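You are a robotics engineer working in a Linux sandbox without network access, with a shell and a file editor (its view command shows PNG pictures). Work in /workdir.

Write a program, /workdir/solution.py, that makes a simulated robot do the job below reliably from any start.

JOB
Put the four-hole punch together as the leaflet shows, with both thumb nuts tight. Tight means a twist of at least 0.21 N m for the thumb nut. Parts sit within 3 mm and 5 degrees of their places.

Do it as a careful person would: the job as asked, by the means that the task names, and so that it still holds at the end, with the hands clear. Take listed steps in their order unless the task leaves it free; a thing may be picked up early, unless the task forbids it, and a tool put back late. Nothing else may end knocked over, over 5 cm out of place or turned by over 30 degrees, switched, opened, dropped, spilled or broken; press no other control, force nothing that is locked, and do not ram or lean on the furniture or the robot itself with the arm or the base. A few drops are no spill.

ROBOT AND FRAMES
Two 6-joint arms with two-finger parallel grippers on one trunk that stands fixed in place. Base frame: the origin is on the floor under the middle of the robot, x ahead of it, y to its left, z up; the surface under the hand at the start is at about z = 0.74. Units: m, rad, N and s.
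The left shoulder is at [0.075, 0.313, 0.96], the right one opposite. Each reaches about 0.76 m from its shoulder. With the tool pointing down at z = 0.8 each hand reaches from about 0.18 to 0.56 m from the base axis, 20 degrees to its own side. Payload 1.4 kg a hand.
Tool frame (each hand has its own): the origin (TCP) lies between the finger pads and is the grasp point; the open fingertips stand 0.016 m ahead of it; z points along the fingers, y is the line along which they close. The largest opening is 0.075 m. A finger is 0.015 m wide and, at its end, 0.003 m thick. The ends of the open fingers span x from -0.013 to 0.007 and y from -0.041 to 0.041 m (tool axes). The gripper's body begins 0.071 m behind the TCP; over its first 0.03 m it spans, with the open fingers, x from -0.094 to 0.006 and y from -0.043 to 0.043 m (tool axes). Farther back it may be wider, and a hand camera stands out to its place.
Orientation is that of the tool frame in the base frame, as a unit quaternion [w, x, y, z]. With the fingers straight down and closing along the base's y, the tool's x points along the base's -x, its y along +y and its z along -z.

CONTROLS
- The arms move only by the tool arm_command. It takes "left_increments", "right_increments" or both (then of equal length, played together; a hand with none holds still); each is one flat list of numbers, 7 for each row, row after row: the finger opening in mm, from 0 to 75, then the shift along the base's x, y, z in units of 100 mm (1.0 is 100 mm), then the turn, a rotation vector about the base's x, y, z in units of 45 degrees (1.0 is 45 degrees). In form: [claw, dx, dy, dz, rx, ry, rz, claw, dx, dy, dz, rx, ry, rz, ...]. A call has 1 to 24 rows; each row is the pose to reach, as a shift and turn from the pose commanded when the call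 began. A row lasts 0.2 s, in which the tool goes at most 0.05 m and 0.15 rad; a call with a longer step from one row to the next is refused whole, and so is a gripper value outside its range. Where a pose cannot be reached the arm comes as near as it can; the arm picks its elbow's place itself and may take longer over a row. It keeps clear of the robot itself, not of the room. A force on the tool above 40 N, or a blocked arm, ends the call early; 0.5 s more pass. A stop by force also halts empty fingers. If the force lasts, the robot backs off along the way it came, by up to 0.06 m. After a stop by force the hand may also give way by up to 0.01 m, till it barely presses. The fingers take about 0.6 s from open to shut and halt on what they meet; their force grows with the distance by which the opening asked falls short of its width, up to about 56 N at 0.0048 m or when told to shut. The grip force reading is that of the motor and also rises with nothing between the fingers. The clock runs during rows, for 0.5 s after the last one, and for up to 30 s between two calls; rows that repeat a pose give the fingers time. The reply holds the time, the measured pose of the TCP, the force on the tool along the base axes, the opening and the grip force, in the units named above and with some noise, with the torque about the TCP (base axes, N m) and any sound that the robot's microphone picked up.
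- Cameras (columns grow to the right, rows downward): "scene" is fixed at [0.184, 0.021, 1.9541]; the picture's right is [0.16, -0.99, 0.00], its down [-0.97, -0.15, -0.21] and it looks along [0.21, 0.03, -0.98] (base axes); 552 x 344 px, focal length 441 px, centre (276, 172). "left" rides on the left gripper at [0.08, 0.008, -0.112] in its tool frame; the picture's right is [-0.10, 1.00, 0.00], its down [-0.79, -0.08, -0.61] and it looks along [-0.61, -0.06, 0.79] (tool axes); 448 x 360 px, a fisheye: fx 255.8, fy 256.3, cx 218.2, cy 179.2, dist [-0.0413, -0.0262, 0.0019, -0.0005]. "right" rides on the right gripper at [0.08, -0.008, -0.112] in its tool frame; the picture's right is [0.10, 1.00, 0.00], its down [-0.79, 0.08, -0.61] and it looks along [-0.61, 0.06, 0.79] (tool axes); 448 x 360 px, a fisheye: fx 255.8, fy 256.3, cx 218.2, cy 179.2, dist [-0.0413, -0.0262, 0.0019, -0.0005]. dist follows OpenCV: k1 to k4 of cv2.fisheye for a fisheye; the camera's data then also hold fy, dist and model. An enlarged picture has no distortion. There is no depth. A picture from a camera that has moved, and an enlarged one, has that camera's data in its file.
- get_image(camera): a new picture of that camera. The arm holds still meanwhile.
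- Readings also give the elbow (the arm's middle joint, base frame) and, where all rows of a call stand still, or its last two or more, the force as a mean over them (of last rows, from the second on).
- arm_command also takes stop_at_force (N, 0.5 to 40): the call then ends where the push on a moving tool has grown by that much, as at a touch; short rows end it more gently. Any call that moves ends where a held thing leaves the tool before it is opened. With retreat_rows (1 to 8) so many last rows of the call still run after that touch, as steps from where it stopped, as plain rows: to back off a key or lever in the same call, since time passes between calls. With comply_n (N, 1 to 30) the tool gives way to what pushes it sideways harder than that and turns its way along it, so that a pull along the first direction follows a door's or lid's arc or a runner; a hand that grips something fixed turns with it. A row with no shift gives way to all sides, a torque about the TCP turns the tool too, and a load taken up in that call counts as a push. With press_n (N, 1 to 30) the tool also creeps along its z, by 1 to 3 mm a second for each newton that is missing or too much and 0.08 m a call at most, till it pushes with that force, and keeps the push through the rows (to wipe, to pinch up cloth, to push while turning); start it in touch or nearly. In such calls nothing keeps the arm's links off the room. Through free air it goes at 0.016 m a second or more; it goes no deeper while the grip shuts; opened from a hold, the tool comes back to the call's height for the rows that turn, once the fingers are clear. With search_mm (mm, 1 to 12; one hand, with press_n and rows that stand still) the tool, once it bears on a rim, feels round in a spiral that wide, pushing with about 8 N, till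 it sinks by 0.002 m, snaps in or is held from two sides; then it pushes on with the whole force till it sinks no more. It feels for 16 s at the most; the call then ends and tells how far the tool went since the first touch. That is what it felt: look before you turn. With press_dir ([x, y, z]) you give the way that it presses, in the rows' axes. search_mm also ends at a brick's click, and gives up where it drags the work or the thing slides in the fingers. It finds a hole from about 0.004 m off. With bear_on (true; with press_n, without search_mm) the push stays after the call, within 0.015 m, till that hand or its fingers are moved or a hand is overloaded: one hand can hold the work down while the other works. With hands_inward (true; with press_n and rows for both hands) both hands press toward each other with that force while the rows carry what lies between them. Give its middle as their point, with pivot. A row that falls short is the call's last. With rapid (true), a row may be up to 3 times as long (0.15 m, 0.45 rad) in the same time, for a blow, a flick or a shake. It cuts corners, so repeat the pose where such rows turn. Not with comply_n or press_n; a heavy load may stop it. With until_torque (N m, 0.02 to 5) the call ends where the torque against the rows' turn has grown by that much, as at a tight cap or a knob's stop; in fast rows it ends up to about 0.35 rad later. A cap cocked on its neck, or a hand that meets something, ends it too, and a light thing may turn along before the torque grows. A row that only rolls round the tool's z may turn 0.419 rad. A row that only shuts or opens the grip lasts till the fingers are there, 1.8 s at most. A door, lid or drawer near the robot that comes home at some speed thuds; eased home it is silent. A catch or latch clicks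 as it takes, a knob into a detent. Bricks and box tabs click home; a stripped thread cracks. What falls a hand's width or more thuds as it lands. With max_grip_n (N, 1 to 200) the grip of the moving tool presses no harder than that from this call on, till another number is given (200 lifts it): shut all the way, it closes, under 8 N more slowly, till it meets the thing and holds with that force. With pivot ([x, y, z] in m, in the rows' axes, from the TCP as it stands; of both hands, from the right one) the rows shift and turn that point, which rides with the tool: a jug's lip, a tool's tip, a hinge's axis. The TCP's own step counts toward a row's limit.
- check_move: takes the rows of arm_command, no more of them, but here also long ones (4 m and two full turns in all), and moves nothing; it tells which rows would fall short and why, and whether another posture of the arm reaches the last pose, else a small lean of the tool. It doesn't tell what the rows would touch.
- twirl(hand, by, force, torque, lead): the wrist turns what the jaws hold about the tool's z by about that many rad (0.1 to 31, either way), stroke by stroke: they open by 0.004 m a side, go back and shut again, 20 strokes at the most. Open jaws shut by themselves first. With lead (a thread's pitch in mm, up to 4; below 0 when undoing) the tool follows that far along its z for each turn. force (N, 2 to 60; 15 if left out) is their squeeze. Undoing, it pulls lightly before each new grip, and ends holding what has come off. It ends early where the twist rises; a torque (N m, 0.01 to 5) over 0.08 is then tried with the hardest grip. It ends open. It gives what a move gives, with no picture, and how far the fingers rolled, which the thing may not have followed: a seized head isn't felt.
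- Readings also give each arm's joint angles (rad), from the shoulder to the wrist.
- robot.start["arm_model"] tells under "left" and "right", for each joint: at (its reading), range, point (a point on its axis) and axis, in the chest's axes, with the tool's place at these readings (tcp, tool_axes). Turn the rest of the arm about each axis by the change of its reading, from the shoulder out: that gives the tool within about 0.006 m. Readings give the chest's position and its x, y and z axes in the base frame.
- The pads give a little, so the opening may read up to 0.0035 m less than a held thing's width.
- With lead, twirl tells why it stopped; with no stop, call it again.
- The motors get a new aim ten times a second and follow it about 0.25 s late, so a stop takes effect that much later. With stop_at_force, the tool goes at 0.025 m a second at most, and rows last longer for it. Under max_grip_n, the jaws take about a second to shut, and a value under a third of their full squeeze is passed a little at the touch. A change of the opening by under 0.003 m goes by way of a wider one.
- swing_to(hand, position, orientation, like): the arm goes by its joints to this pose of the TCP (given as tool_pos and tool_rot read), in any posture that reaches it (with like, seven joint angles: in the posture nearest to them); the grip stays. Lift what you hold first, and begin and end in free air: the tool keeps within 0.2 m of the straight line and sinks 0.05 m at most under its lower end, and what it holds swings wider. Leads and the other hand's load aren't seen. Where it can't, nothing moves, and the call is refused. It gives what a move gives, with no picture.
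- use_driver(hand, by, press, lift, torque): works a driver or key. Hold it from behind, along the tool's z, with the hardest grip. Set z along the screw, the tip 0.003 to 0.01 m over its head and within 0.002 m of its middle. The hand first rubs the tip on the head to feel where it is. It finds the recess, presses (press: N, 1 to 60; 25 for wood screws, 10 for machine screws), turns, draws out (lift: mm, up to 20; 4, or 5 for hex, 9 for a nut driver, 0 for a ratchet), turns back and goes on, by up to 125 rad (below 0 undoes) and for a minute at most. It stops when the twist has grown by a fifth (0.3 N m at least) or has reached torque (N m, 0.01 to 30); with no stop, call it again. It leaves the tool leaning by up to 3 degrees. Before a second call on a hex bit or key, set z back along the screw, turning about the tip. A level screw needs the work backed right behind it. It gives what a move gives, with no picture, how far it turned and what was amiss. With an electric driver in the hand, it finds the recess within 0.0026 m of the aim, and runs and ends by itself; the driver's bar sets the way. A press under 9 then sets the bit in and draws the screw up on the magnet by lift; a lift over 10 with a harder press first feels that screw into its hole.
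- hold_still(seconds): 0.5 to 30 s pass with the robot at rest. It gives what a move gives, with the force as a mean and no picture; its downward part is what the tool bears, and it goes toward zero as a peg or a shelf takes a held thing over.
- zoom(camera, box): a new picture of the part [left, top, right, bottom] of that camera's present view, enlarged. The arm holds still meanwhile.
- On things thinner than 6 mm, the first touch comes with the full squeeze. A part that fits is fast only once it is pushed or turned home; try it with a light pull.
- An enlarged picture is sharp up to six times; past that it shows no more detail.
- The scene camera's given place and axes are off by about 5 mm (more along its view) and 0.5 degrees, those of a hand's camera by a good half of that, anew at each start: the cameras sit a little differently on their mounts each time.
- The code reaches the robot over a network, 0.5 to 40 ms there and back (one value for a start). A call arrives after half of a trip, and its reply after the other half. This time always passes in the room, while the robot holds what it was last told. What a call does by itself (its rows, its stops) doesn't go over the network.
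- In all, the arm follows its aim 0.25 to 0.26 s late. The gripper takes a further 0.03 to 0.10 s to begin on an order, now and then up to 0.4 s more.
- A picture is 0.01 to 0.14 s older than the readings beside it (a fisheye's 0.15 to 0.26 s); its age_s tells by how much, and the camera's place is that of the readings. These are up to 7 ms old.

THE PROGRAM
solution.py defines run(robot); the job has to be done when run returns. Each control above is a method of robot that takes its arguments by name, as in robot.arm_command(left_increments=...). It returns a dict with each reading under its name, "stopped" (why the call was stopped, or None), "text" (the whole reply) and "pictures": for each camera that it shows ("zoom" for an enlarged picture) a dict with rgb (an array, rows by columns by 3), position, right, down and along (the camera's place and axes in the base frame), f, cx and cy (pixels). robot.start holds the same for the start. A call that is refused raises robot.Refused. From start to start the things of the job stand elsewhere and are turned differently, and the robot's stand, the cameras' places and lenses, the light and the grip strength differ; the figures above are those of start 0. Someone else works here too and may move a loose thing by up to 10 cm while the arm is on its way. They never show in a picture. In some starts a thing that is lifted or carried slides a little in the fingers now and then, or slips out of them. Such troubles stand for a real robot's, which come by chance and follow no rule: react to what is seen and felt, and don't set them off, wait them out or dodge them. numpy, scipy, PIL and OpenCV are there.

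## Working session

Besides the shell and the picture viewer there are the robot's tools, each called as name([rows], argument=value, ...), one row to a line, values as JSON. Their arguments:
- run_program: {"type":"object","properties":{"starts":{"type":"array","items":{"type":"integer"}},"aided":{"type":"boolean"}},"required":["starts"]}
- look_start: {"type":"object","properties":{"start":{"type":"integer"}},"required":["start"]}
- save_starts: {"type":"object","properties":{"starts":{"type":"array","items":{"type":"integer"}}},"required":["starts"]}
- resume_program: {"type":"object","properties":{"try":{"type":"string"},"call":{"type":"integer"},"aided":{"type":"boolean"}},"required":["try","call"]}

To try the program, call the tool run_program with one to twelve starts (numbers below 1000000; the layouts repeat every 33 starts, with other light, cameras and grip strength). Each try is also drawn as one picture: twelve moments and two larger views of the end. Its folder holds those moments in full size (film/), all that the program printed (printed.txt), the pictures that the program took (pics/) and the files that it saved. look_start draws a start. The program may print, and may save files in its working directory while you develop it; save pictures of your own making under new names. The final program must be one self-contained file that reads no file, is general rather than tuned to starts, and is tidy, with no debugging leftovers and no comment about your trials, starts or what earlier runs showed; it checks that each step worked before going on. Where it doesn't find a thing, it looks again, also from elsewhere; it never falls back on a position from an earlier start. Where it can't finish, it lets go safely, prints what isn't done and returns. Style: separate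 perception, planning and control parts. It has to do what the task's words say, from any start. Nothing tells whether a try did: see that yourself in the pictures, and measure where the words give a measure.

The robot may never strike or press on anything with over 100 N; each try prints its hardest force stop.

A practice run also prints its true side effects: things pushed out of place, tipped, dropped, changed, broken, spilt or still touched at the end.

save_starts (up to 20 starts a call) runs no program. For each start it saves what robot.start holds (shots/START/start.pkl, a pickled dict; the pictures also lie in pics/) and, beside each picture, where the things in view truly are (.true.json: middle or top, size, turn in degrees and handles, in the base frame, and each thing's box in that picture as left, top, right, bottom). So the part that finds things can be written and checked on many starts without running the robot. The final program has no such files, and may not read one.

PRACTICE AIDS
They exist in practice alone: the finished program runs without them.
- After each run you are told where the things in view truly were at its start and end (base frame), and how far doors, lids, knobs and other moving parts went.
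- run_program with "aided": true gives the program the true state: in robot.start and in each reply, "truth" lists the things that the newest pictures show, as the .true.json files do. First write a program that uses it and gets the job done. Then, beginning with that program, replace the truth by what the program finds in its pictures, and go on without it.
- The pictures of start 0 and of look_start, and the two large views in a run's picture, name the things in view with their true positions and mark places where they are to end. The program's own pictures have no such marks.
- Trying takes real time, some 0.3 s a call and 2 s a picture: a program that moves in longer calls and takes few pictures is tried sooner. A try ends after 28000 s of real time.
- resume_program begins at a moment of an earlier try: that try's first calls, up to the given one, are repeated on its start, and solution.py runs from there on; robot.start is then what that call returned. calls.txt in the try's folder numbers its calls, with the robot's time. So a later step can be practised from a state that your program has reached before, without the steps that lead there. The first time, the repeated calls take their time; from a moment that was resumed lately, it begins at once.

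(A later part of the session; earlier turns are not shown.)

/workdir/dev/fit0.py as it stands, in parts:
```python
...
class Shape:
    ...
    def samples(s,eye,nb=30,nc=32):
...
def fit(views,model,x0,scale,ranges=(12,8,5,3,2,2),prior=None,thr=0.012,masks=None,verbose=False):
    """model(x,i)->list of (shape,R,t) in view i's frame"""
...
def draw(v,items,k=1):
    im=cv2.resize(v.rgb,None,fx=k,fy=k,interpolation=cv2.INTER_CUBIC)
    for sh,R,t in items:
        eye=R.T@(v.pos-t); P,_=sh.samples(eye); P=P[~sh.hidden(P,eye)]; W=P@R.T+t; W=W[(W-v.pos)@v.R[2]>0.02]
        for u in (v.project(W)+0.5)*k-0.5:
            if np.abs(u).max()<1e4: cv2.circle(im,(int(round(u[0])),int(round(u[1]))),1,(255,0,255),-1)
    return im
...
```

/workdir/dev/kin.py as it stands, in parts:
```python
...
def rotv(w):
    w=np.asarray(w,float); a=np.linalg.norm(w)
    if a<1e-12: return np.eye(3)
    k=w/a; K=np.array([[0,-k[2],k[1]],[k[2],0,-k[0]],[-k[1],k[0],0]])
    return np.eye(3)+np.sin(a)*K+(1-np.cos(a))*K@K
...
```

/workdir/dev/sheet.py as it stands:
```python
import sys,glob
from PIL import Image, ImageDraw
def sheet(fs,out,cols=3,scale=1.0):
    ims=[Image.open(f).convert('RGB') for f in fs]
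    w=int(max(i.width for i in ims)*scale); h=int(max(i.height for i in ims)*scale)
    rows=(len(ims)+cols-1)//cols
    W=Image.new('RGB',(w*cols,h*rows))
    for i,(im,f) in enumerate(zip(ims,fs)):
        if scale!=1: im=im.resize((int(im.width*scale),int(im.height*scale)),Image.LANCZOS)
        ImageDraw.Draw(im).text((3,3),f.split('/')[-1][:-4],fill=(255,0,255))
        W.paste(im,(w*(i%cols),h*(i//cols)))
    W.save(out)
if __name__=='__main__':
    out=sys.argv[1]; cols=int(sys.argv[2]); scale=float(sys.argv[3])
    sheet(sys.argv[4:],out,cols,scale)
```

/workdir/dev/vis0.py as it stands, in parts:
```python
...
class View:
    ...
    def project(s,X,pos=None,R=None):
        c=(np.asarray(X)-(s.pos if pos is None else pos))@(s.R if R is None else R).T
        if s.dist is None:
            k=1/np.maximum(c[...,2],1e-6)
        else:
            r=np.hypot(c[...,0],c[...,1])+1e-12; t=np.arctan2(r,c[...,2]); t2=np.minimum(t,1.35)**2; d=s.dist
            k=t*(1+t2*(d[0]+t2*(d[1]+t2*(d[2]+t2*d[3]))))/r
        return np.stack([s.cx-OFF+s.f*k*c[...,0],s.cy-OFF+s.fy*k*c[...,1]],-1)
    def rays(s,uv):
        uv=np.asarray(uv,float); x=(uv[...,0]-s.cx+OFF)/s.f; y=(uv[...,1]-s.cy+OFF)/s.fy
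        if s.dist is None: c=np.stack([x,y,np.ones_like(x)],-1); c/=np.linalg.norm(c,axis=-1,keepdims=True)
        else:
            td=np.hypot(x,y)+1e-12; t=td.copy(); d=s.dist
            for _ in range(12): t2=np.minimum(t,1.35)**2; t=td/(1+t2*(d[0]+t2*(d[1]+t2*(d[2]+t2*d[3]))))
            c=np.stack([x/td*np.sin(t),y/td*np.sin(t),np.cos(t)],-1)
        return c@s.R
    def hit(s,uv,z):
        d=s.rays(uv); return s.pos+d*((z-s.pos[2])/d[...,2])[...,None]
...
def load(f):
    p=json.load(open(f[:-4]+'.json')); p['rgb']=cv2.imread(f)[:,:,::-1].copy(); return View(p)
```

View /tmp/a.png

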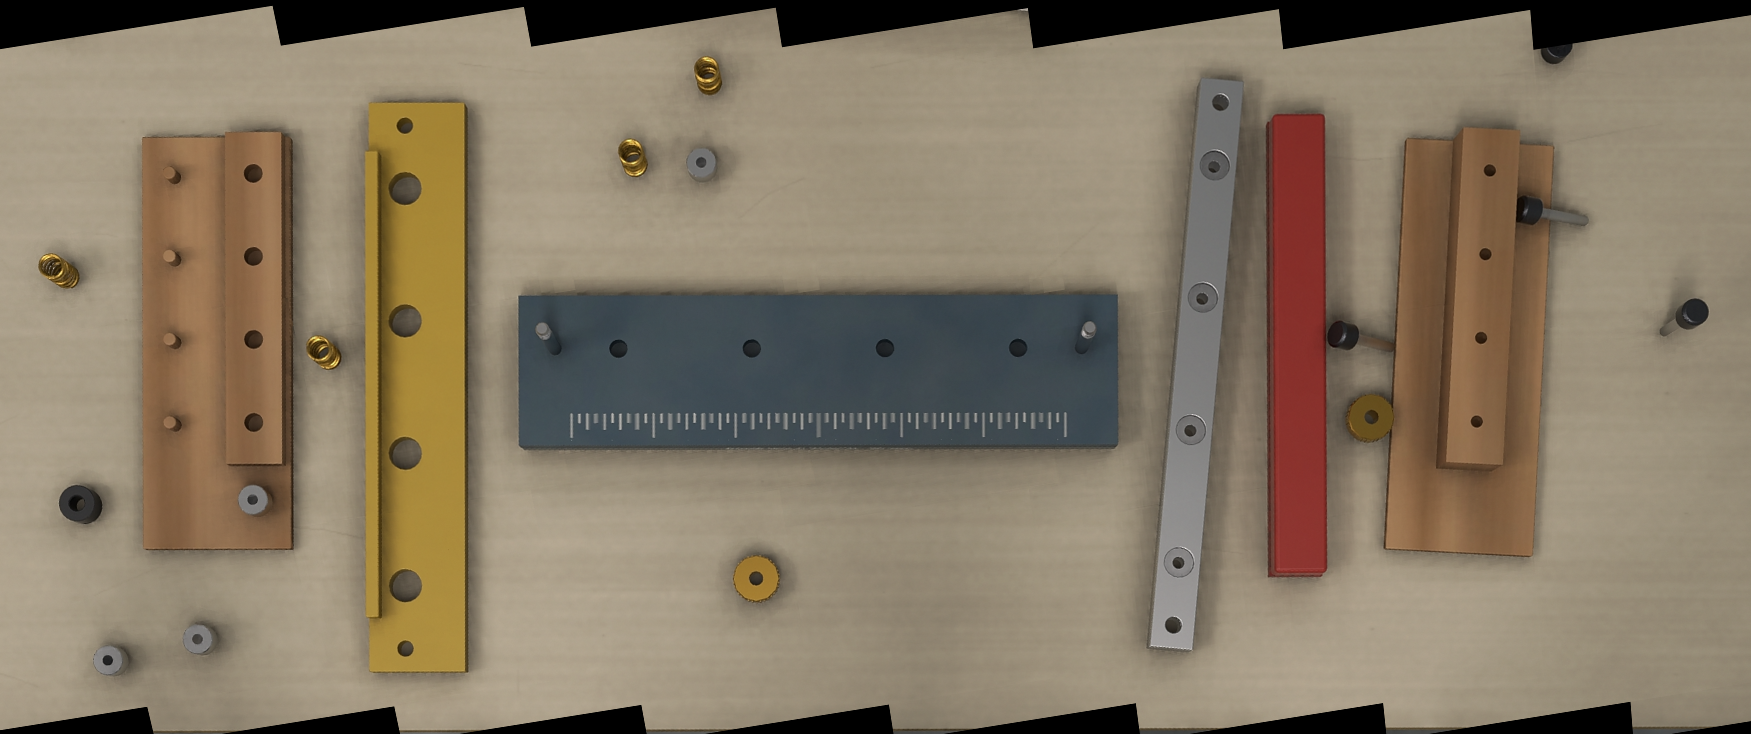

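View /tmp/b.png

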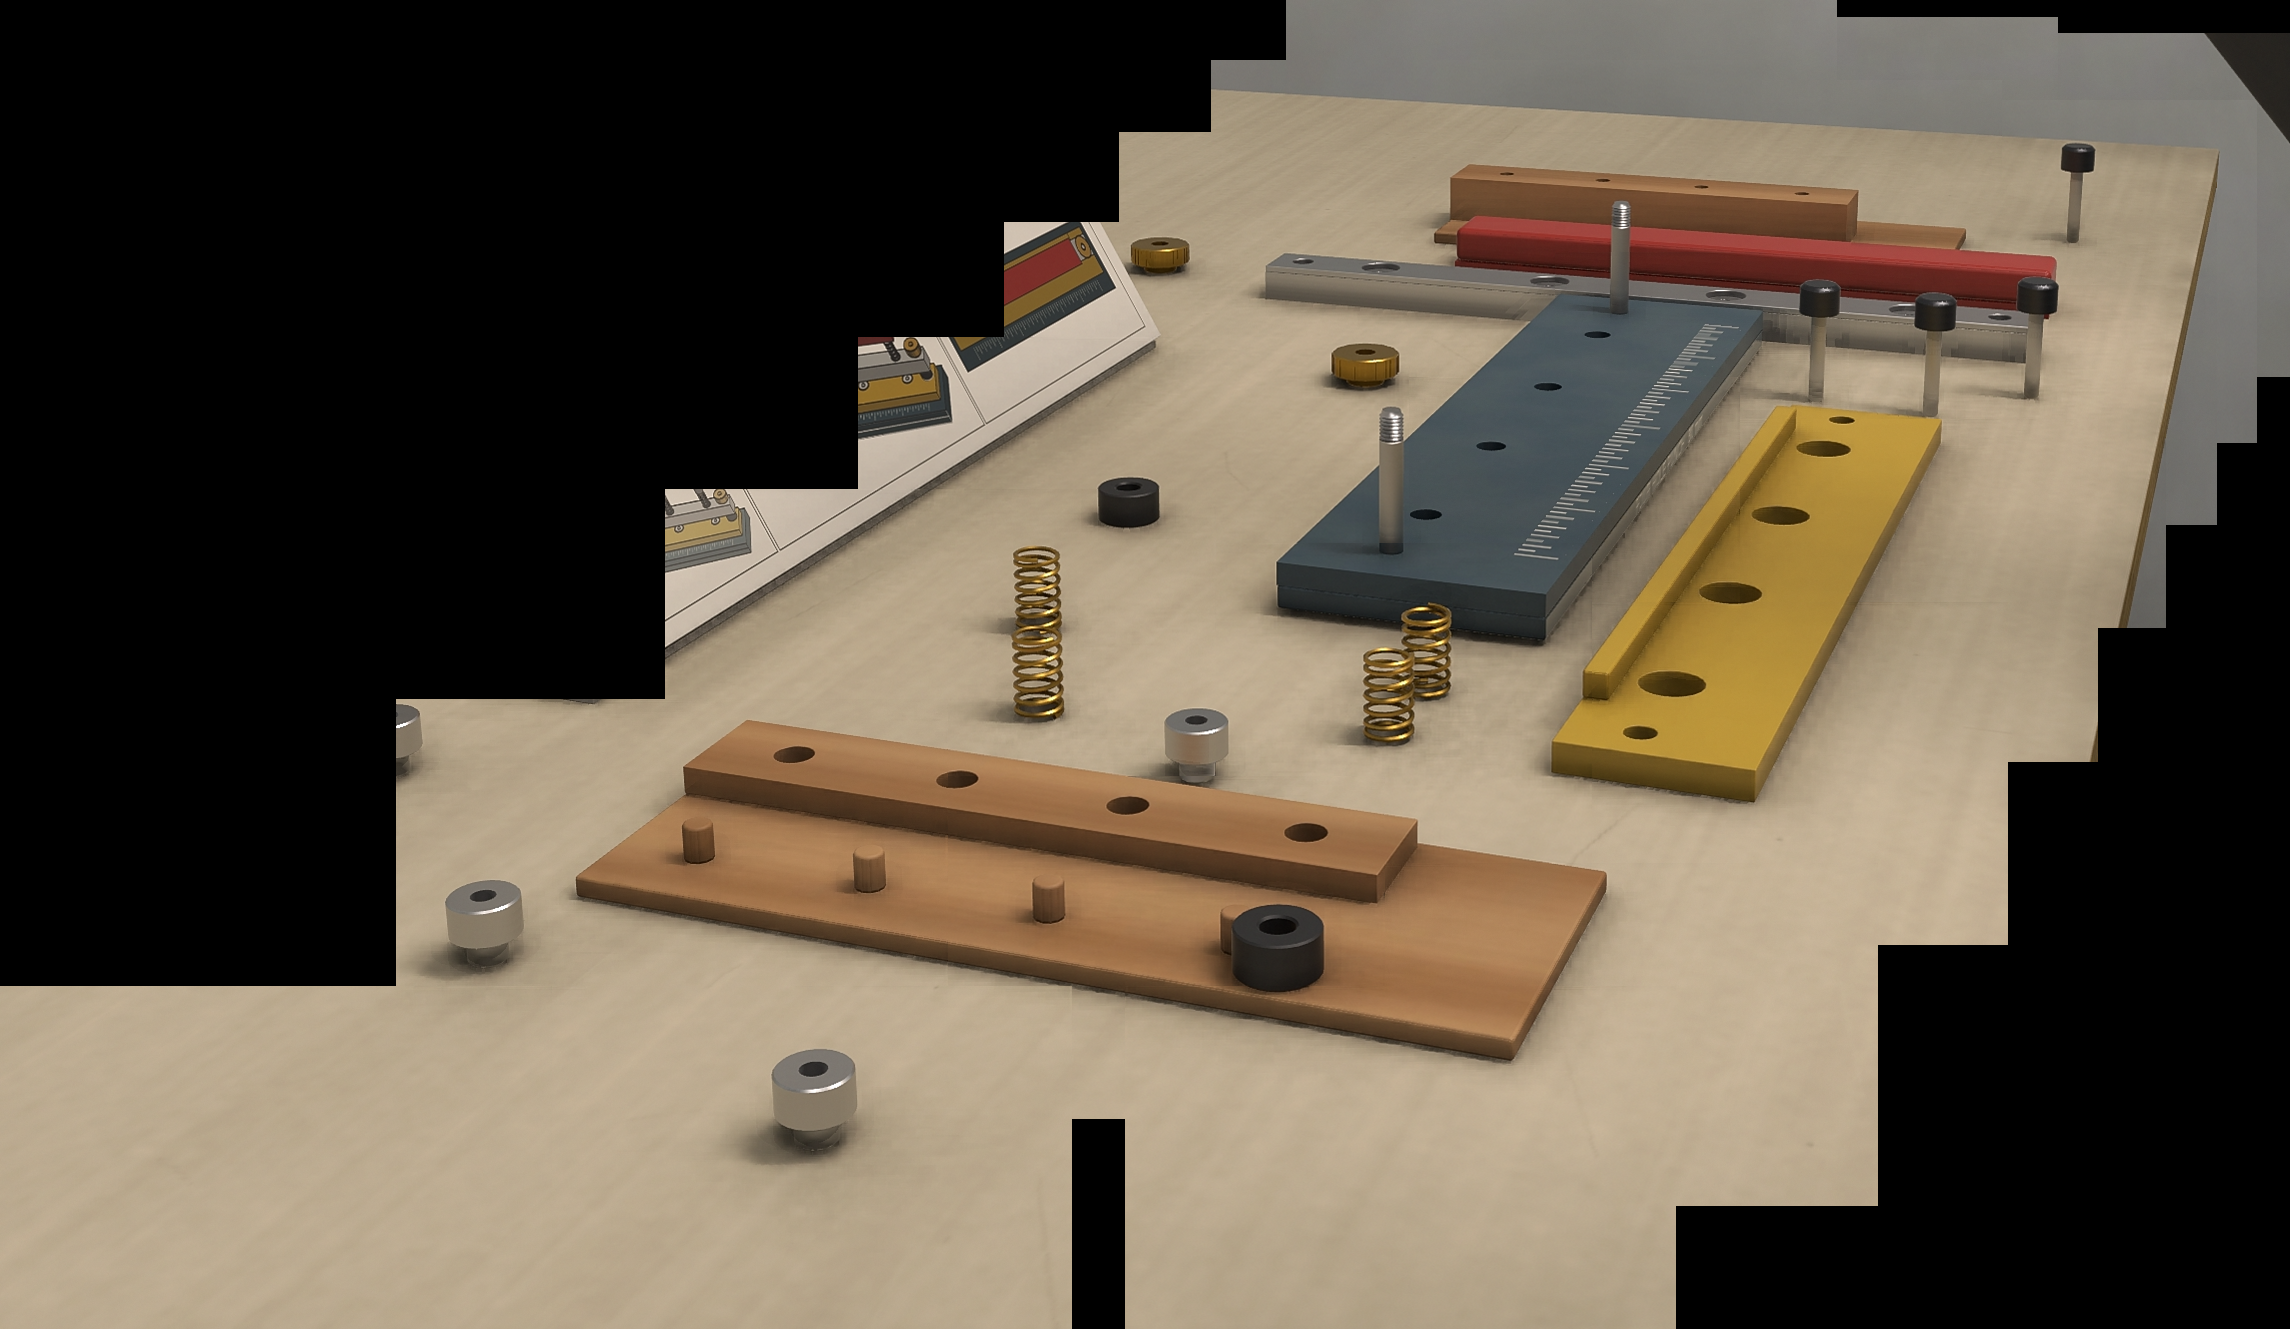

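```bash
cd /workdir; cat > dev/meas.py <<'E'
import sys,glob,pickle; sys.path.insert(0,'dev')
from fit0 import *
np.set_printoptions(precision=2,suppress=True,linewidth=200)
M=[pickle.load(open(f'/tmp/m{s}.pkl','rb')) for s in (0,4)]
mm=1e-3
def pose(x): return rotv([0,0,x[2]]),np.array([x[0],x[1],0.74+x[3]])
def at(i,uv,z): return M[i].hit(np.array(uv,float),z)[:2]
def ortho(u,v): return np.array([0.68-v*0.0006,0.55-u*0.0006])
def run(name,mk,d0,fixed,poses,tag,ranges=(20,12,8,5,3,2,2)):
    n=len(d0); ks=list(d0)
    x0=np.r_[[d0[k] for k in ks],np.concatenate([np.r_[p,0,0] for p in poses])]
    sc=np.r_[[0.01 if k in fixed else 1.0 for k in ks],np.tile([.01,.01,.03,.004 if name in('base','bed') else .001,.005,.005][:4]+[.005,.005],len(poses))[:len(x0)-n]] if False else np.r_[[0.01 if k in fixed else 1.0 for k in ks],np.tile([.01,.01,.03,.004,.005,.005],len(poses))]
    def model(x,i):
        d=dict(zip(ks,x[:n]*mm)); p=x[n+6*i:n+6*i+6]; R,t=pose(p); return [(mk(**d),rotv([p[4],p[5],0])@R,t)]
    x,r,_=fit(M,model,x0,sc,ranges)
    print(name,{k:round(float(v),2) for k,v in zip(ks,x)},x[n:]*1e3,'rms',np.median(np.abs(r)))
    out=[]
    for i in range(2):
        it=model(x,i); im=draw(M[i],it); sh,R,t=it[0]; uv=M[i].project(sh.samples(R.T@(M[i].pos-t))[0]@R.T+t); lo=np.maximum(uv.min(0)-15,0).astype(int); hi=(uv.max(0)+15).astype(int)
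        cv2.imwrite(f'/tmp/{tag}{i}.png',im[lo[1]:hi[1],lo[0]:hi[0],::-1])
    return x
H=[-.12,-.04,.04,.12]
def base(L,W,h,y0,sx,sr,st,hr): return Shape([[-L/2,L/2,-W/2,W/2,0,h]],[[s*sx,y0,h,st,sr] for s in(-1,1)],[[a,y0,h,hr] for a in H])
def bed(L,W,h,y0,sx,sr,hr,fl,fw,fh): return Shape([[-L/2,L/2,-W/2,W/2,0,h],[-fl/2,fl/2,W/2-fw,W/2,h,fh]],[],[[a,y0,h,hr] for a in H]+[[s*sx,y0,h,sr] for s in(-1,1)])
def guide(L,W,h,sx,sr,hr,cz,cr): return Shape([[-L/2,L/2,-W/2,W/2,0,h]],[],[[a,0,h,hr] for a in H]+[[a,0,cz,cr] for a in H]+[[s*sx,0,h,sr] for s in(-1,1)])
def handle(L,W,h): return Shape([[-L/2,L/2,-W/2,W/2,0,h]])
def two(a,b): c=(a+b)/2; d=b-a; return [c[0],c[1],np.arctan2(d[1],d[0]),0]
def off(p,y): return [p[0]+np.sin(p[2])*y,p[1]-np.cos(p[2])*y,p[2],0]
if __name__=='__main__':
    run('base',base,dict(L=360,W=90,h=16,y0=13,sx=158,sr=4,st=65,hr=5.3),['L'],[off(two(ortho(618.5,348.5),ortho(1018,348)),.013),off(two(at(1,(1426,514),.756),at(1,(1597,334),.756)),.013)],'base')
    run('bed',bed,dict(L=344,W=58,h=10,y0=7,sx=158,sr=4.6,hr=9.7,fl=280,fw=8,fh=19),['L'],[off(two(ortho(405,585),ortho(405,188)),.007),off(two(at(1,(1672,684),.75),at(1,(1823,448),.75)),.007)],'bed')
    run('guide',guide,dict(L=344,W=26,h=16,sx=158,sr=4.6,hr=9,cz=13,cr=3.3),['L'],[two(ortho(1173,625),ortho(1220,102)),two(at(1,(1303,261),.756),at(1,(2000,317),.756))],'guide',ranges=(8,5,3,2,2))
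    run('handle',handle,dict(L=276,W=31,h=24),[],[two(ortho(1298,575),ortho(1297,120)),two(at(1,(1466,222),.764),at(1,(2052,262),.764))],'handle',ranges=(8,5,3,2,2))
E
python3 dev/meas.py; python3 dev/sheet.py /tmp/a.png 2 1 /tmp/{base1,bed1,guide1,handle1}.png
```

```text
base {'L': 360.0, 'W': 92.55, 'h': 0.0, 'y0': 15.71, 'sx': 158.01, 'sr': 3.77, 'st': 44.93, 'hr': 5.3} [  457.09    59.27 -1568.12    15.14     1.33   -15.74   443.87   -52.22 -1567.47    27.77     0.49     3.25] rms 0.17494961317784735
bed {'L': 344.0, 'W': 57.8, 'h': 9.65, 'y0': 7.01, 'sx': 158.03, 'sr': 4.8, 'hr': 9.87, 'fl': 279.33, 'fw': 7.53, 'fh': 17.85} [  449.96   302.24     1.36    -2.41     3.56     0.63   350.93    20.74 -1591.12     1.16    -7.36     5.84] rms 0.1463663415110845
guide {'L': 344.0, 'W': 25.58, 'h': 16.07, 'sx': 158.07, 'sr': 4.9, 'hr': 9.08, 'cz': 13.0, 'cr': 3.3} [  463.09  -168.38   -90.01    -5.08    11.35    -0.09   470.36  -291.14 -3128.47     1.1     13.18     2.79] rms 0.24789245985821234
handle {'L': 275.36, 'W': 31.02, 'h': 27.06} [  470.31  -228.67     4.52    -0.31   -51.95     0.35   434.49  -376.41 -3073.61    -4.8     26.5     -6.06] rms 0.1510645654857308
```

View /tmp/a.png

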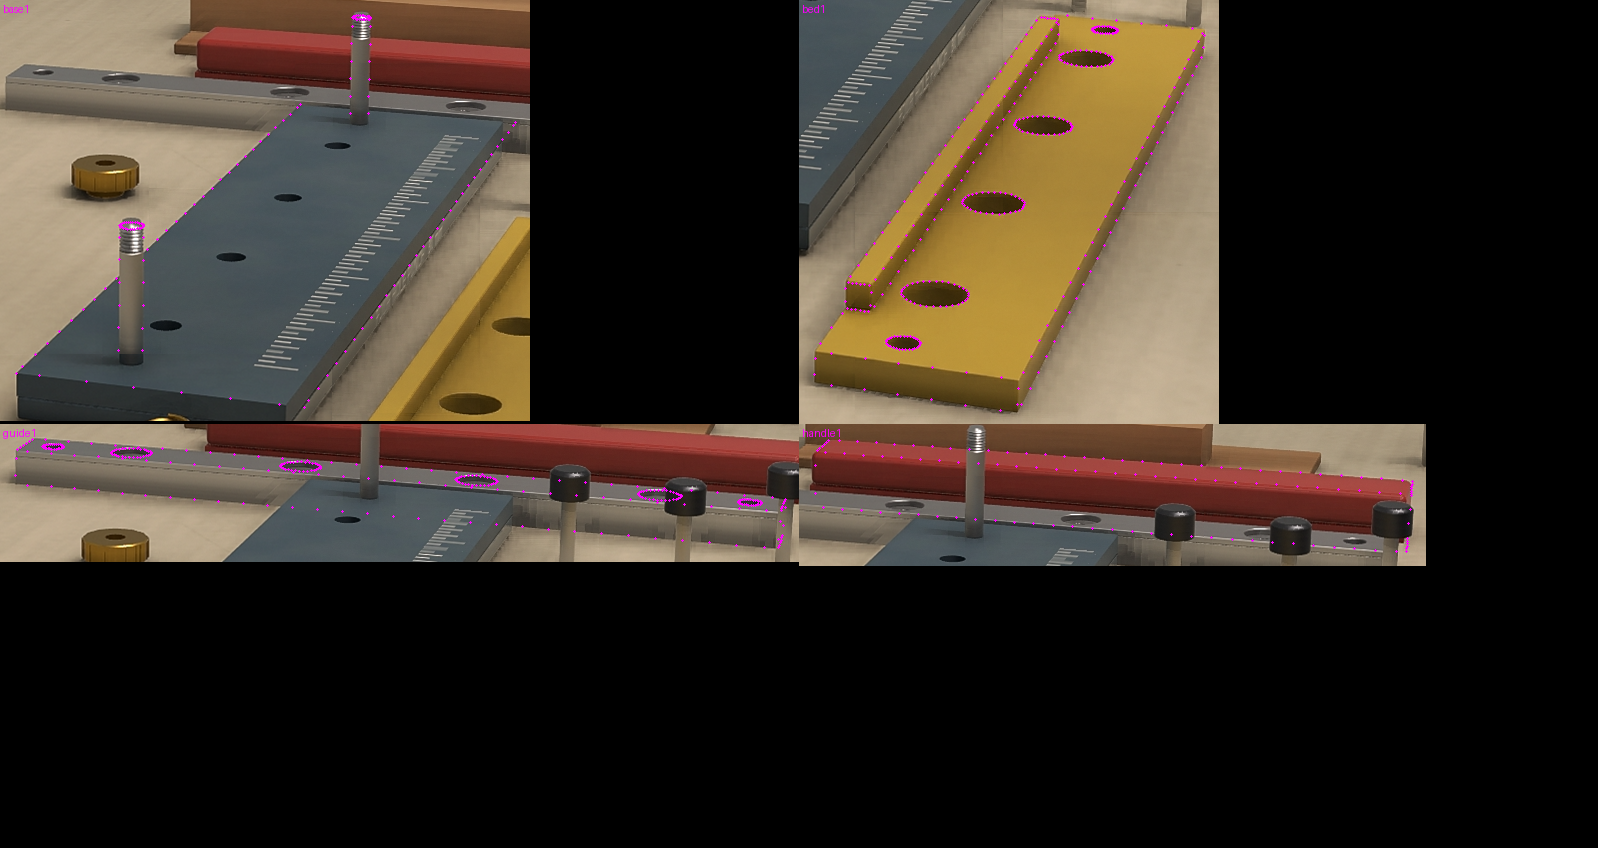

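```bash
cd /workdir; cat > dev/meas2.py <<'E'
from meas import *
run('base',base,dict(L=360,W=90,h=16,y0=13,sx=158,sr=4,st=65,hr=5.3),['L','h'],[off(two(ortho(618.5,348.5),ortho(1018,348)),.013),off(two(at(1,(1426,514),.756),at(1,(1597,334),.756)),.013)],'base',ranges=(4,3,2,2))
M[0]=M[1]
m=M[1]
def crop(u,v,r=60,k=4,g=m):
    im=cv2.resize(g.rgb[v-r:v+r,u-r:u+r],None,fx=k,fy=k,interpolation=cv2.INTER_CUBIC)
    P=g.hit(np.array([u,v],float),0.75); s=g.f/((P-g.pos)@g.R[2])*1e-3*k; el=np.degrees(np.arcsin(-g.rays(np.array([u,v],float))[2]))
    for i in range(-30,31):
        x=int(r*k+i*s); cv2.line(im,(x,0),(x,14 if i%5==0 else 6),(255,0,255))
        y=int(r*k+i*s*np.cos(np.radians(el))); cv2.line(im,(0,y),(14 if i%5==0 else 6,y),(255,0,255))
    cv2.putText(im,'%.2f px/mm el %.1f'%(s,el),(20,2*r*k-10),0,0.5,(0,0,255)); return im
ims=[crop(814,1098),crop(1365,365,40,6),crop(1820,340,70,3),crop(1390,440,40,6),crop(1388,695),crop(1478,240,40,6)]
ims=[cv2.resize(i,(480,480)) if i.shape[0]!=480 and 0 else np.pad(i,((0,480-i.shape[0]),(0,480-i.shape[1]),(0,0))) for i in ims]
cv2.imwrite('/tmp/a.png',np.vstack([np.hstack(ims[:3]),np.hstack(ims[3:])])[:,:,::-1])
E
python3 dev/meas2.py
```

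```text
base {'L': 360.0, 'W': 89.98, 'h': 16.0, 'y0': 13.04, 'sx': 157.93, 'sr': 3.89, 'st': 64.12, 'hr': 5.36} [  458.72    59.31 -1567.35    -1.38     5.7     -6.38   453.94   -80.2  -1574.91     2.59    -7.81     6.29] rms 0.18497279564745667
```

View /tmp/a.png

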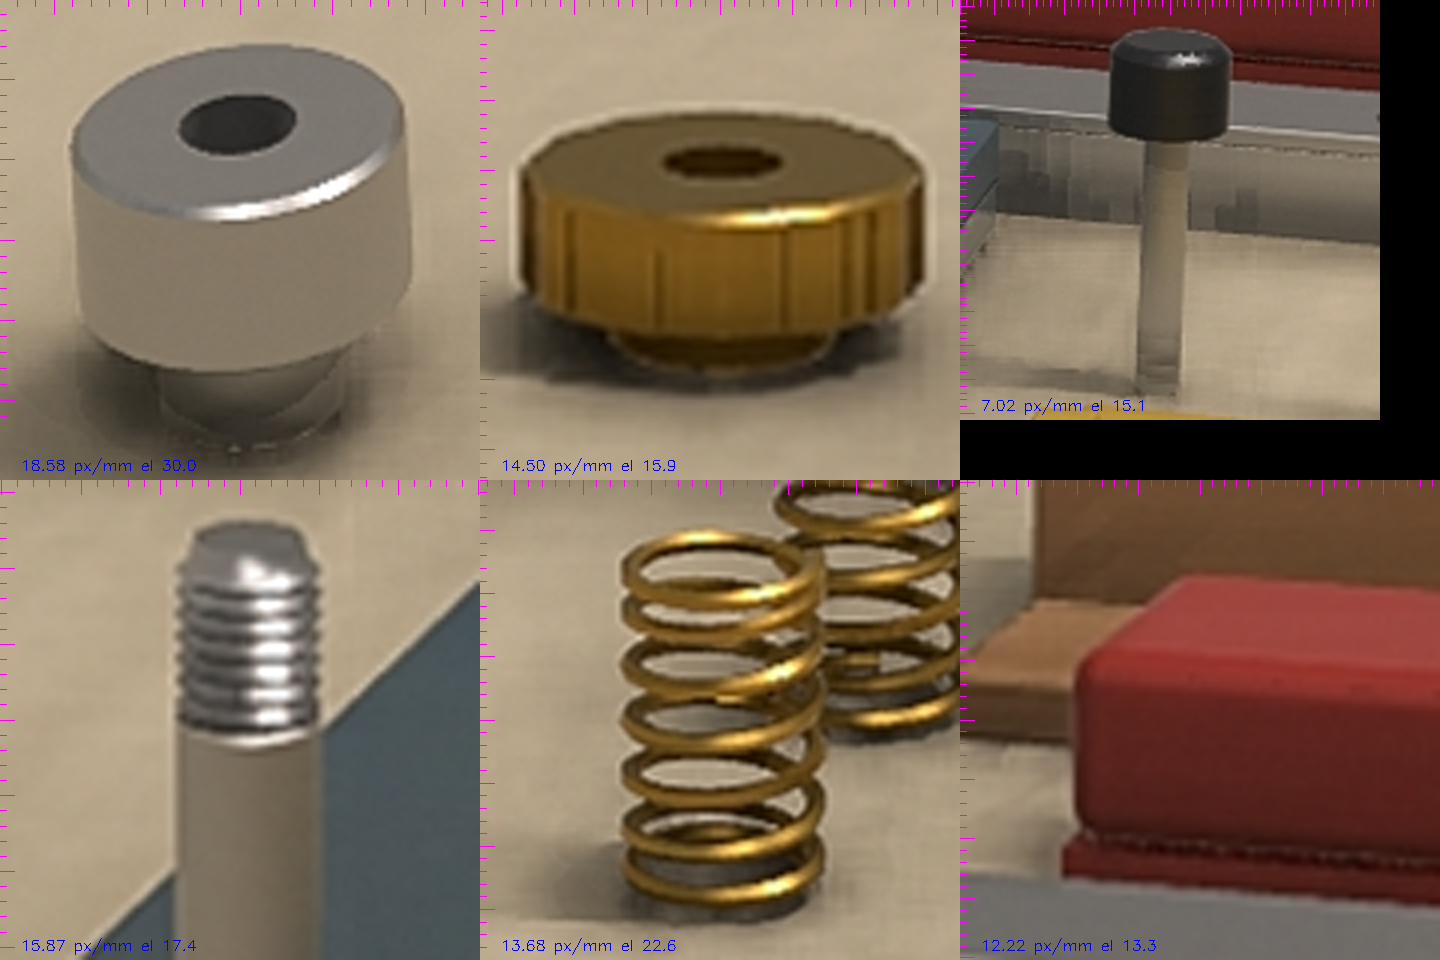

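```bash
cd /workdir; cat > dev/cal1.py <<'E'
import sys,glob,pickle; sys.path.insert(0,'dev')
from fit0 import *
from kin import *
from meas import base,bed,guide,handle
np.set_printoptions(precision=2,suppress=True,linewidth=200)
mm=1e-3
BASE=base(*np.array([360,90,16,13,158,3.9,64.5,5.35])*mm); BED=bed(*np.array([344,57.8,9.8,7,158,4.8,9.87,279.5,7.6,18.3])*mm)
GUIDE=guide(*np.array([344,25.7,16,158,4.85,9.05,13,3.3])*mm); HANDLE=handle(*np.array([275.4,31,22])*mm)
def chroma(rgb,ref):
    L=np.log((rgb.astype(np.float32)+6)/(ref+6)); return L[...,0]-L[...,2], L[...,0]-L[...,1], L.mean(-1)
def tableref(v):
    X,Y=np.meshgrid(np.linspace(0.3,0.7,40),np.linspace(-.5,.5,80)); P=np.stack([X,Y,0*X+.74],-1).reshape(-1,3); P=P[((P-v.pos)@v.R[2])>0.05]; uv=v.project(P).astype(int); h,w=v.rgb.shape[:2]
    ok=(uv[:,0]>=0)&(uv[:,1]>=0)&(uv[:,0]<w)&(uv[:,1]<h); c=v.rgb[uv[ok,1],uv[ok,0]].astype(float); c=c[c.sum(1)>np.percentile(c.sum(1),50)]; return np.median(c,0)
def masks(v,ref):
    rb,rg,l=chroma(v.rgb,ref)
    return dict(base=(rb<-0.4)&(l<-0.3),bed=(rb>0.6)&(rg<0.25),handle=(rg>0.55))
def findbar(v,m,L,W,z):
    g=0.003; X,Y=np.meshgrid(np.arange(0.1,0.8,g),np.arange(-.7,.7,g),indexing='ij'); uv=v.project(np.stack([X,Y,0*X+z],-1)).astype(np.float32)
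    o=cv2.remap(m.astype(np.float32),uv[...,0],uv[...,1],cv2.INTER_LINEAR); best=(-1,)
    a,b=np.meshgrid(*[np.arange(-70,71)*g]*2,indexing='ij')
    for yaw in np.radians(np.arange(0,180,2)):
        u=a*np.cos(yaw)+b*np.sin(yaw); w=-a*np.sin(yaw)+b*np.cos(yaw); i=(abs(u)<L/2)&(abs(w)<W/2); e=(abs(u)<L/2+.012)&(abs(w)<W/2+.012)&~i
        r=cv2.filter2D(o,-1,(i/i.sum()-0.7*e/e.sum()).astype(np.float32),borderType=cv2.BORDER_CONSTANT); k=r.argmax()
        if r.flat[k]>best[0]: best=(r.flat[k],X.flat[k],Y.flat[k],yaw)
    return best
if __name__=='__main__':
  for s in (8,9,15):
    st,LOG,sc=pickle.load(open(f'runs/007_start{s}/log.pkl','rb')); T={t['name']:t for t in st['truth']}
    v=View(sc[0]); ref=tableref(v); ms=masks(v,ref); hb=findbar(v,ms['handle'],.276,.031,.76); bb=findbar(v,ms['base'],.36,.09,.754)
    P={n:np.r_[T[k]['centre'][:2],np.radians(T[k]['yaw'])] for n,k in(('base','punch base'),('bed','paper bed'))}
    P['handle']=np.array(hb[1:])+np.r_[P['base'][:2]-bb[1:3],0]
    SH=dict(base=BASE,bed=BED,handle=HANDLE); names=list(SH)
    def pz(p): return rotv([0,0,p[2]]),np.array([p[0],p[1],.74])
    pts={}
    for n,(L,W,z) in dict(base=(.36,.09,.016),bed=(.344,.058,.01),handle=(.276,.031,.02)).items():
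        a,b=np.meshgrid(np.linspace(-.49,.49,24)*L,np.linspace(-.45,.45,5)*W); R,t=pz(P[n]); pts[n]=np.c_[a.ravel(),b.ravel(),0*a.ravel()+z]@R.T+t
    out=[]; ims=[]
    refs={h:np.median([tableref(View(l[2])) for l in LOG if l[0]==h],0) for h in('left','right')}
    for h in('right','left'):
        dark=np.percentile([l[2]['rgb'].astype(float).mean(2) for l in LOG if l[0]==h],85,axis=0)<refs[h].mean()*0.55; dark=cv2.dilate(dark.astype(np.uint8),np.ones((7,7)))>0
        for l in LOG:
            if l[0]!=h: continue
            v=View(l[2]); ms={k:cv2.GaussianBlur(np.where(dark,0.35,m).astype(np.float32),(0,0),1.5) for k,m in masks(v,refs[h]).items()}; best=(-1,); w0=np.zeros(3)
            for stp,nn in((0.03,4),(0.01,3)):
                g=np.arange(-nn,nn+1)*stp
                for w in np.stack(np.meshgrid(g,g,g),-1).reshape(-1,3)+w0:
                    R=rotv(w)@v.R; sc_=0
                    for n in names:
                        uv=v.project(pts[n],R=R).astype(np.float32)[None]; sc_+=cv2.remap(ms[n],uv[...,0],uv[...,1],cv2.INTER_LINEAR,borderMode=cv2.BORDER_CONSTANT,borderValue=0.35).sum()
                    if sc_>best[0]: best=(sc_,w)
                w0=best[1]
            def model(x,i):
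                Rc=(rotv(x[:3])@v.R); A=v.R.T@Rc   # world -> apparent
                return [(SH[n],A@pz(P[n])[0],v.pos+A@(pz(P[n])[1]-v.pos-x[3:6])) for n in names[:2]]
            x,r,_=fit([v],model,np.r_[w0,0,0,0],[.03]*3+[.015]*3,(8,6,4,3,2,2),masks=[dark])
            out.append((h,l[1],l[2],x,len(r),np.median(np.abs(r)))); ims.append(draw(v,model(x,0)))
            print(s,h,np.degrees(x[:3]),x[3:]*1e3,len(r),'%.2f'%np.median(np.abs(r)),np.array(l[1][h+'_joint angles'])[J])
    pickle.dump((out,P,st),open(f'/tmp/cal{s}.pkl','wb'))
    cv2.imwrite(f'/tmp/cal{s}.png',np.vstack([np.hstack(ims[i*4:i*4+4]) for i in range(3)])[:,:,::-1])
E
time python3 dev/cal1.py > /tmp/cal1.txt; awk 'NR%3==0' /tmp/cal1.txt
```

```text
8 right [ 2.13  1.8  -0.99] [-12.67   3.65  -2.88] 594 0.56 [ 0.39  0.99  0.69  1.32  1.57 -0.01]
8 right [ 3.2  -1.64 -4.4 ] [-5.57 -4.16 -6.16] 84 0.35 [0.17 0.32 1.77 0.66 1.85 0.58]
8 right [ 1.69  0.59 -0.4 ] [ 2.94 -2.95  4.09] 579 0.50 [ 0.2  -0.23  2.19  0.95  1.57 -0.  ]
8 right [ 2.01 -1.18  0.31] [ 22.29 -16.92  -4.97] 559 0.53 [ 0.41 -0.34  2.27  0.88  1.16 -0.86]
8 right [ 0.87  0.46 -0.53] [ 2.96 -2.11  5.57] 532 0.53 [0.51 0.51 1.39 0.78 1.58 0.  ]
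8 right [ 0.93  4.83 -0.1 ] [-5.81 17.31 -7.18] 184 0.44 [ 0.84  0.3   1.83  0.82  1.49 -0.38]
8 right [ 2.18  1.65 -1.01] [-12.6    3.27  -2.41] 670 0.48 [0.52 0.02 1.96 0.71 1.57 0.  ]
8 right [ 2.08  1.62 -0.43] [-7.47 -1.22 -4.22] 649 0.39 [-0.03  0.14  1.93  0.82  1.46 -0.45]
8 right [ 2.17  1.95 -0.81] [-15.58   4.16  -3.72] 625 0.48 [ 0.65  0.76  1.1   1.23  1.57 -0.01]
8 right [ 6.74 -1.84  2.8 ] [ 15.64 -25.51 -26.84] 379 0.62 [ 0.01  0.15  2.13  0.85  1.57 -0.01]
8 right [ 2.01  2.19 -0.72] [-15.43   5.4   -5.06] 569 0.54 [ 0.82  0.43  1.79  0.57  1.57 -0.  ]
8 right [0.68 3.07 0.23] [-13.48  -3.98  -0.03] 507 0.50 [ 0.84  0.33  1.82  0.88  1.43 -0.86]
8 left [-2.37  2.4   9.71] [ -9.45 -13.27  82.26] 92 0.13 [1.03 0.7  1.36 0.72 1.57 0.  ]
8 left [-0.48 -2.92  2.76] [-11.84  -3.36   0.26] 625 0.26 [ 0.53  0.38  1.64  0.98  1.47 -0.57]
8 left [ 0.33 -2.97  2.9 ] [-6.26 -7.55  0.1 ] 431 0.44 [0.19 0.56 1.59 0.5  1.57 0.  ]
8 left [ 0.99 -1.75  4.19] [-6.62  1.19 -2.07] 503 0.34 [ 0.12  0.22  1.9   1.    1.57 -0.41]
8 left [-0.28 -2.62  2.99] [-5.22 -8.38  1.51] 473 0.24 [ 0.37  0.25  1.98  0.64  1.57 -0.01]
8 left [ 0.85 -4.42  2.72] [-8.08 -7.6   0.96] 218 0.29 [ 0.26  0.21  1.92  0.93  1.53 -0.49]
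8 left [-0.18 -2.99  2.81] [-8.08 -9.15  0.13] 482 0.34 [0.5  0.96 0.74 1.31 1.56 0.  ]
8 left [-3.85 -7.79 -1.78] [-34.49 -14.35 -13.79] 224 0.40 [ 0.57  0.01  2.11  0.79  1.25 -0.91]
8 left [ 0.41 -3.05  2.97] [ -4.79 -10.67   1.39] 396 0.37 [-0.02  0.4   1.57  0.77  1.57  0.  ]
8 left [-0.75 -2.79  3.1 ] [-12.09  -2.61  -0.3 ] 377 0.35 [ 0.71  0.41  1.57  0.8   1.4  -0.42]
8 left [ 0.04 -2.9   2.82] [-7.85 -7.66 -0.4 ] 559 0.32 [ 0.44  0.24  1.9   0.63  1.57 -0.01]
8 left [ 0.25 -3.1   2.63] [ -0.39 -12.39   5.22] 134 0.20 [0.07 0.74 1.05 0.98 1.74 0.41]
9 right [-5.18 -5.42  7.28] [-3.98 11.25 14.65] 287 0.56 [ 0.4   0.98  0.73  1.3   1.57 -0.01]
9 right [ 1.75 -4.74 -6.75] [ -7.73  12.23 -16.74] 56 0.32 [0.17 0.31 1.77 0.66 1.85 0.57]
9 right [-0.52 -1.13  2.49] [-5.17 -4.13  0.98] 511 0.42 [ 0.2  -0.23  2.19  0.96  1.57 -0.  ]
9 right [-0.59 -2.23  2.19] [ 9.02 -3.31 -2.4 ] 652 0.46 [ 0.4  -0.34  2.27  0.89  1.16 -0.87]
9 right [-1.03 -1.12  2.85] [ 2.6  -8.47 -0.1 ] 526 0.51 [0.51 0.51 1.39 0.78 1.58 0.  ]
9 right [-1.6  -1.98  2.38] [ 8.98 -1.74  2.  ] 397 0.47 [ 0.84  0.3   1.83  0.82  1.49 -0.38]
9 right [-0.97 -1.62  2.81] [ 3.37 -7.12 -0.64] 602 0.45 [0.52 0.02 1.96 0.72 1.57 0.  ]
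9 right [-1.22 -4.1   2.48] [25.72 -0.3  -9.82] 465 0.46 [-0.03  0.14  1.93  0.83  1.46 -0.45]
9 right [-0.7  -1.78  2.89] [ 5.74 -6.73 -1.55] 592 0.44 [ 0.65  0.75  1.1   1.22  1.56 -0.  ]
9 right [-0.26 -1.52  2.41] [-0.48 -7.29 -0.96] 459 0.43 [ 0.01  0.15  2.13  0.85  1.57 -0.02]
9 right [-1.02 -1.78  2.93] [ 6.41 -7.32 -1.84] 576 0.49 [ 0.81  0.43  1.79  0.57  1.57 -0.01]
9 right [-1.06 -2.23  2.28] [ 8.66  0.37 -0.73] 472 0.43 [ 0.85  0.32  1.83  0.88  1.42 -0.86]
9 left [-3.49  1.26 -0.54] [ 8.09 24.62 -4.65] 94 0.27 [1.04 0.7  1.36 0.72 1.57 0.  ]
9 left [-2.68  1.84  1.15] [4.33 3.61 0.44] 564 0.30 [ 0.53  0.37  1.65  0.98  1.47 -0.57]
9 left [-3.27  0.4  -0.23] [ 1.23  2.36 -0.99] 367 0.30 [ 0.19  0.56  1.59  0.5   1.57 -0.01]
9 left [-3.24  0.79  0.51] [ 5.38 -4.73  6.04] 548 0.36 [ 0.12  0.22  1.9   1.    1.57 -0.41]
9 left [-3.61  0.77 -0.07] [3.86 3.15 1.36] 486 0.27 [ 0.37  0.26  1.97  0.64  1.57 -0.01]
9 left [-2.72  1.62  1.03] [4.7  0.96 2.57] 402 0.29 [ 0.26  0.21  1.92  0.93  1.53 -0.49]
9 left [-3.97  2.35 -5.58] [ 7.2   0.45 -4.21] 321 0.69 [0.5  0.96 0.73 1.31 1.57 0.  ]
9 left [-1.66  1.52  1.95] [ 3.3   6.66 -4.66] 260 0.34 [ 0.57  0.01  2.11  0.79  1.25 -0.9 ]
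9 left [-3.09  0.46 -0.08] [ 0.31 -1.41  0.91] 349 0.35 [-0.01  0.4   1.57  0.77  1.58 -0.  ]
9 left [-7.93  2.46  6.44] [26.26 -9.13 22.4 ] 303 0.67 [ 0.7   0.41  1.57  0.81  1.4  -0.42]
9 left [-3.44  0.68 -0.22] [ 2.25  3.94 -0.13] 555 0.30 [0.44 0.24 1.9  0.64 1.57 0.  ]
9 left [-3.21 -0.18 -0.98] [-1.   -0.73  2.  ] 131 0.15 [0.07 0.73 1.05 0.98 1.73 0.41]
15 right [0.27 0.48 1.12] [-0.13 -0.12 -4.44] 555 0.28 [ 0.39  0.99  0.74  1.3   1.57 -0.  ]
15 right [0.04 0.77 1.47] [ 1.54  4.11 -0.88] 150 0.20 [0.17 0.31 1.77 0.66 1.85 0.57]
15 right [0.63 0.59 1.22] [-3.41  2.71 -3.53] 652 0.38 [ 0.2  -0.23  2.19  0.96  1.57 -0.  ]
15 right [-0.59  0.33  1.58] [-2.3  -0.29 -1.22] 639 0.35 [ 0.41 -0.35  2.28  0.89  1.16 -0.87]
15 right [0.33 0.59 1.16] [-0.29 -1.36 -4.36] 531 0.26 [0.51 0.51 1.38 0.78 1.58 0.  ]
15 right [-0.51  0.56  1.41] [-0.83  1.07 -1.22] 415 0.35 [ 0.84  0.29  1.83  0.81  1.5  -0.38]
15 right [0.3  0.41 1.42] [-1.64  0.89 -3.15] 598 0.36 [0.52 0.02 1.97 0.71 1.58 0.  ]
15 right [0.02 0.45 1.25] [-2.54  1.03 -1.57] 627 0.37 [-0.03  0.14  1.93  0.83  1.46 -0.45]
15 right [0.34 0.45 1.47] [-1.68  1.24 -3.92] 624 0.29 [ 0.65  0.76  1.1   1.23  1.56 -0.01]
15 right [1.09 0.44 1.14] [-2.12  0.38 -6.66] 471 0.38 [ 0.01  0.15  2.13  0.85  1.57 -0.02]
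15 right [0.19 0.37 1.58] [-1.92 -0.21 -3.73] 628 0.33 [ 0.81  0.44  1.79  0.57  1.57 -0.  ]
15 right [-0.55  0.27  1.68] [-0.09 -1.91 -2.7 ] 520 0.31 [ 0.84  0.32  1.82  0.88  1.43 -0.86]
15 left [-8.51  1.45  1.38] [32.27 24.32  9.78] 129 0.43 [1.04 0.7  1.35 0.73 1.57 0.01]
15 left [-7.88  3.15  0.99] [16.65  1.05  6.18] 646 0.20 [ 0.52  0.37  1.65  0.98  1.47 -0.57]
15 left [-7.84 -0.27 -2.39] [7.99 0.63 1.64] 354 0.19 [ 0.19  0.56  1.6   0.49  1.56 -0.  ]
15 left [-7.53  1.98 -0.27] [16.84 -3.85 10.11] 509 0.22 [ 0.12  0.22  1.9   1.01  1.56 -0.41]
15 left [ 8.56 -2.9  -3.74] [11.03  0.6   4.09] 373 0.50 [ 0.37  0.28  1.96  0.67  1.57 -0.  ]
15 left [-7.67  2.29 -0.  ] [14.47 -3.81  8.66] 430 0.23 [ 0.26  0.21  1.92  0.93  1.52 -0.5 ]
15 left [-6.8  -1.51 -7.09] [  3.42  12.24 -15.49] 175 0.39 [0.5  0.96 0.76 1.27 1.57 0.01]
15 left [-6.19  3.92  3.74] [14.6   4.63  0.68] 413 0.17 [ 0.57  0.01  2.11  0.79  1.25 -0.91]
15 left [-7.69 -0.42 -2.5 ] [ 7.28 -6.11  5.02] 376 0.22 [-0.02  0.4   1.57  0.77  1.57 -0.01]
15 left [-8.57  2.16  1.07] [16.74  5.56  2.82] 452 0.25 [ 0.7   0.41  1.57  0.82  1.4  -0.43]
15 left [-8.27  0.05 -2.49] [12.66  3.29  3.59] 527 0.15 [0.44 0.24 1.89 0.64 1.57 0.  ]
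15 left [-7.13 -2.54 -7.23] [ 9.02 -9.64 10.45] 136 0.24 [0.07 0.73 1.05 0.98 1.74 0.41]
real	2m24.408s
user	2m20.346s
sys	0m4.199s
```

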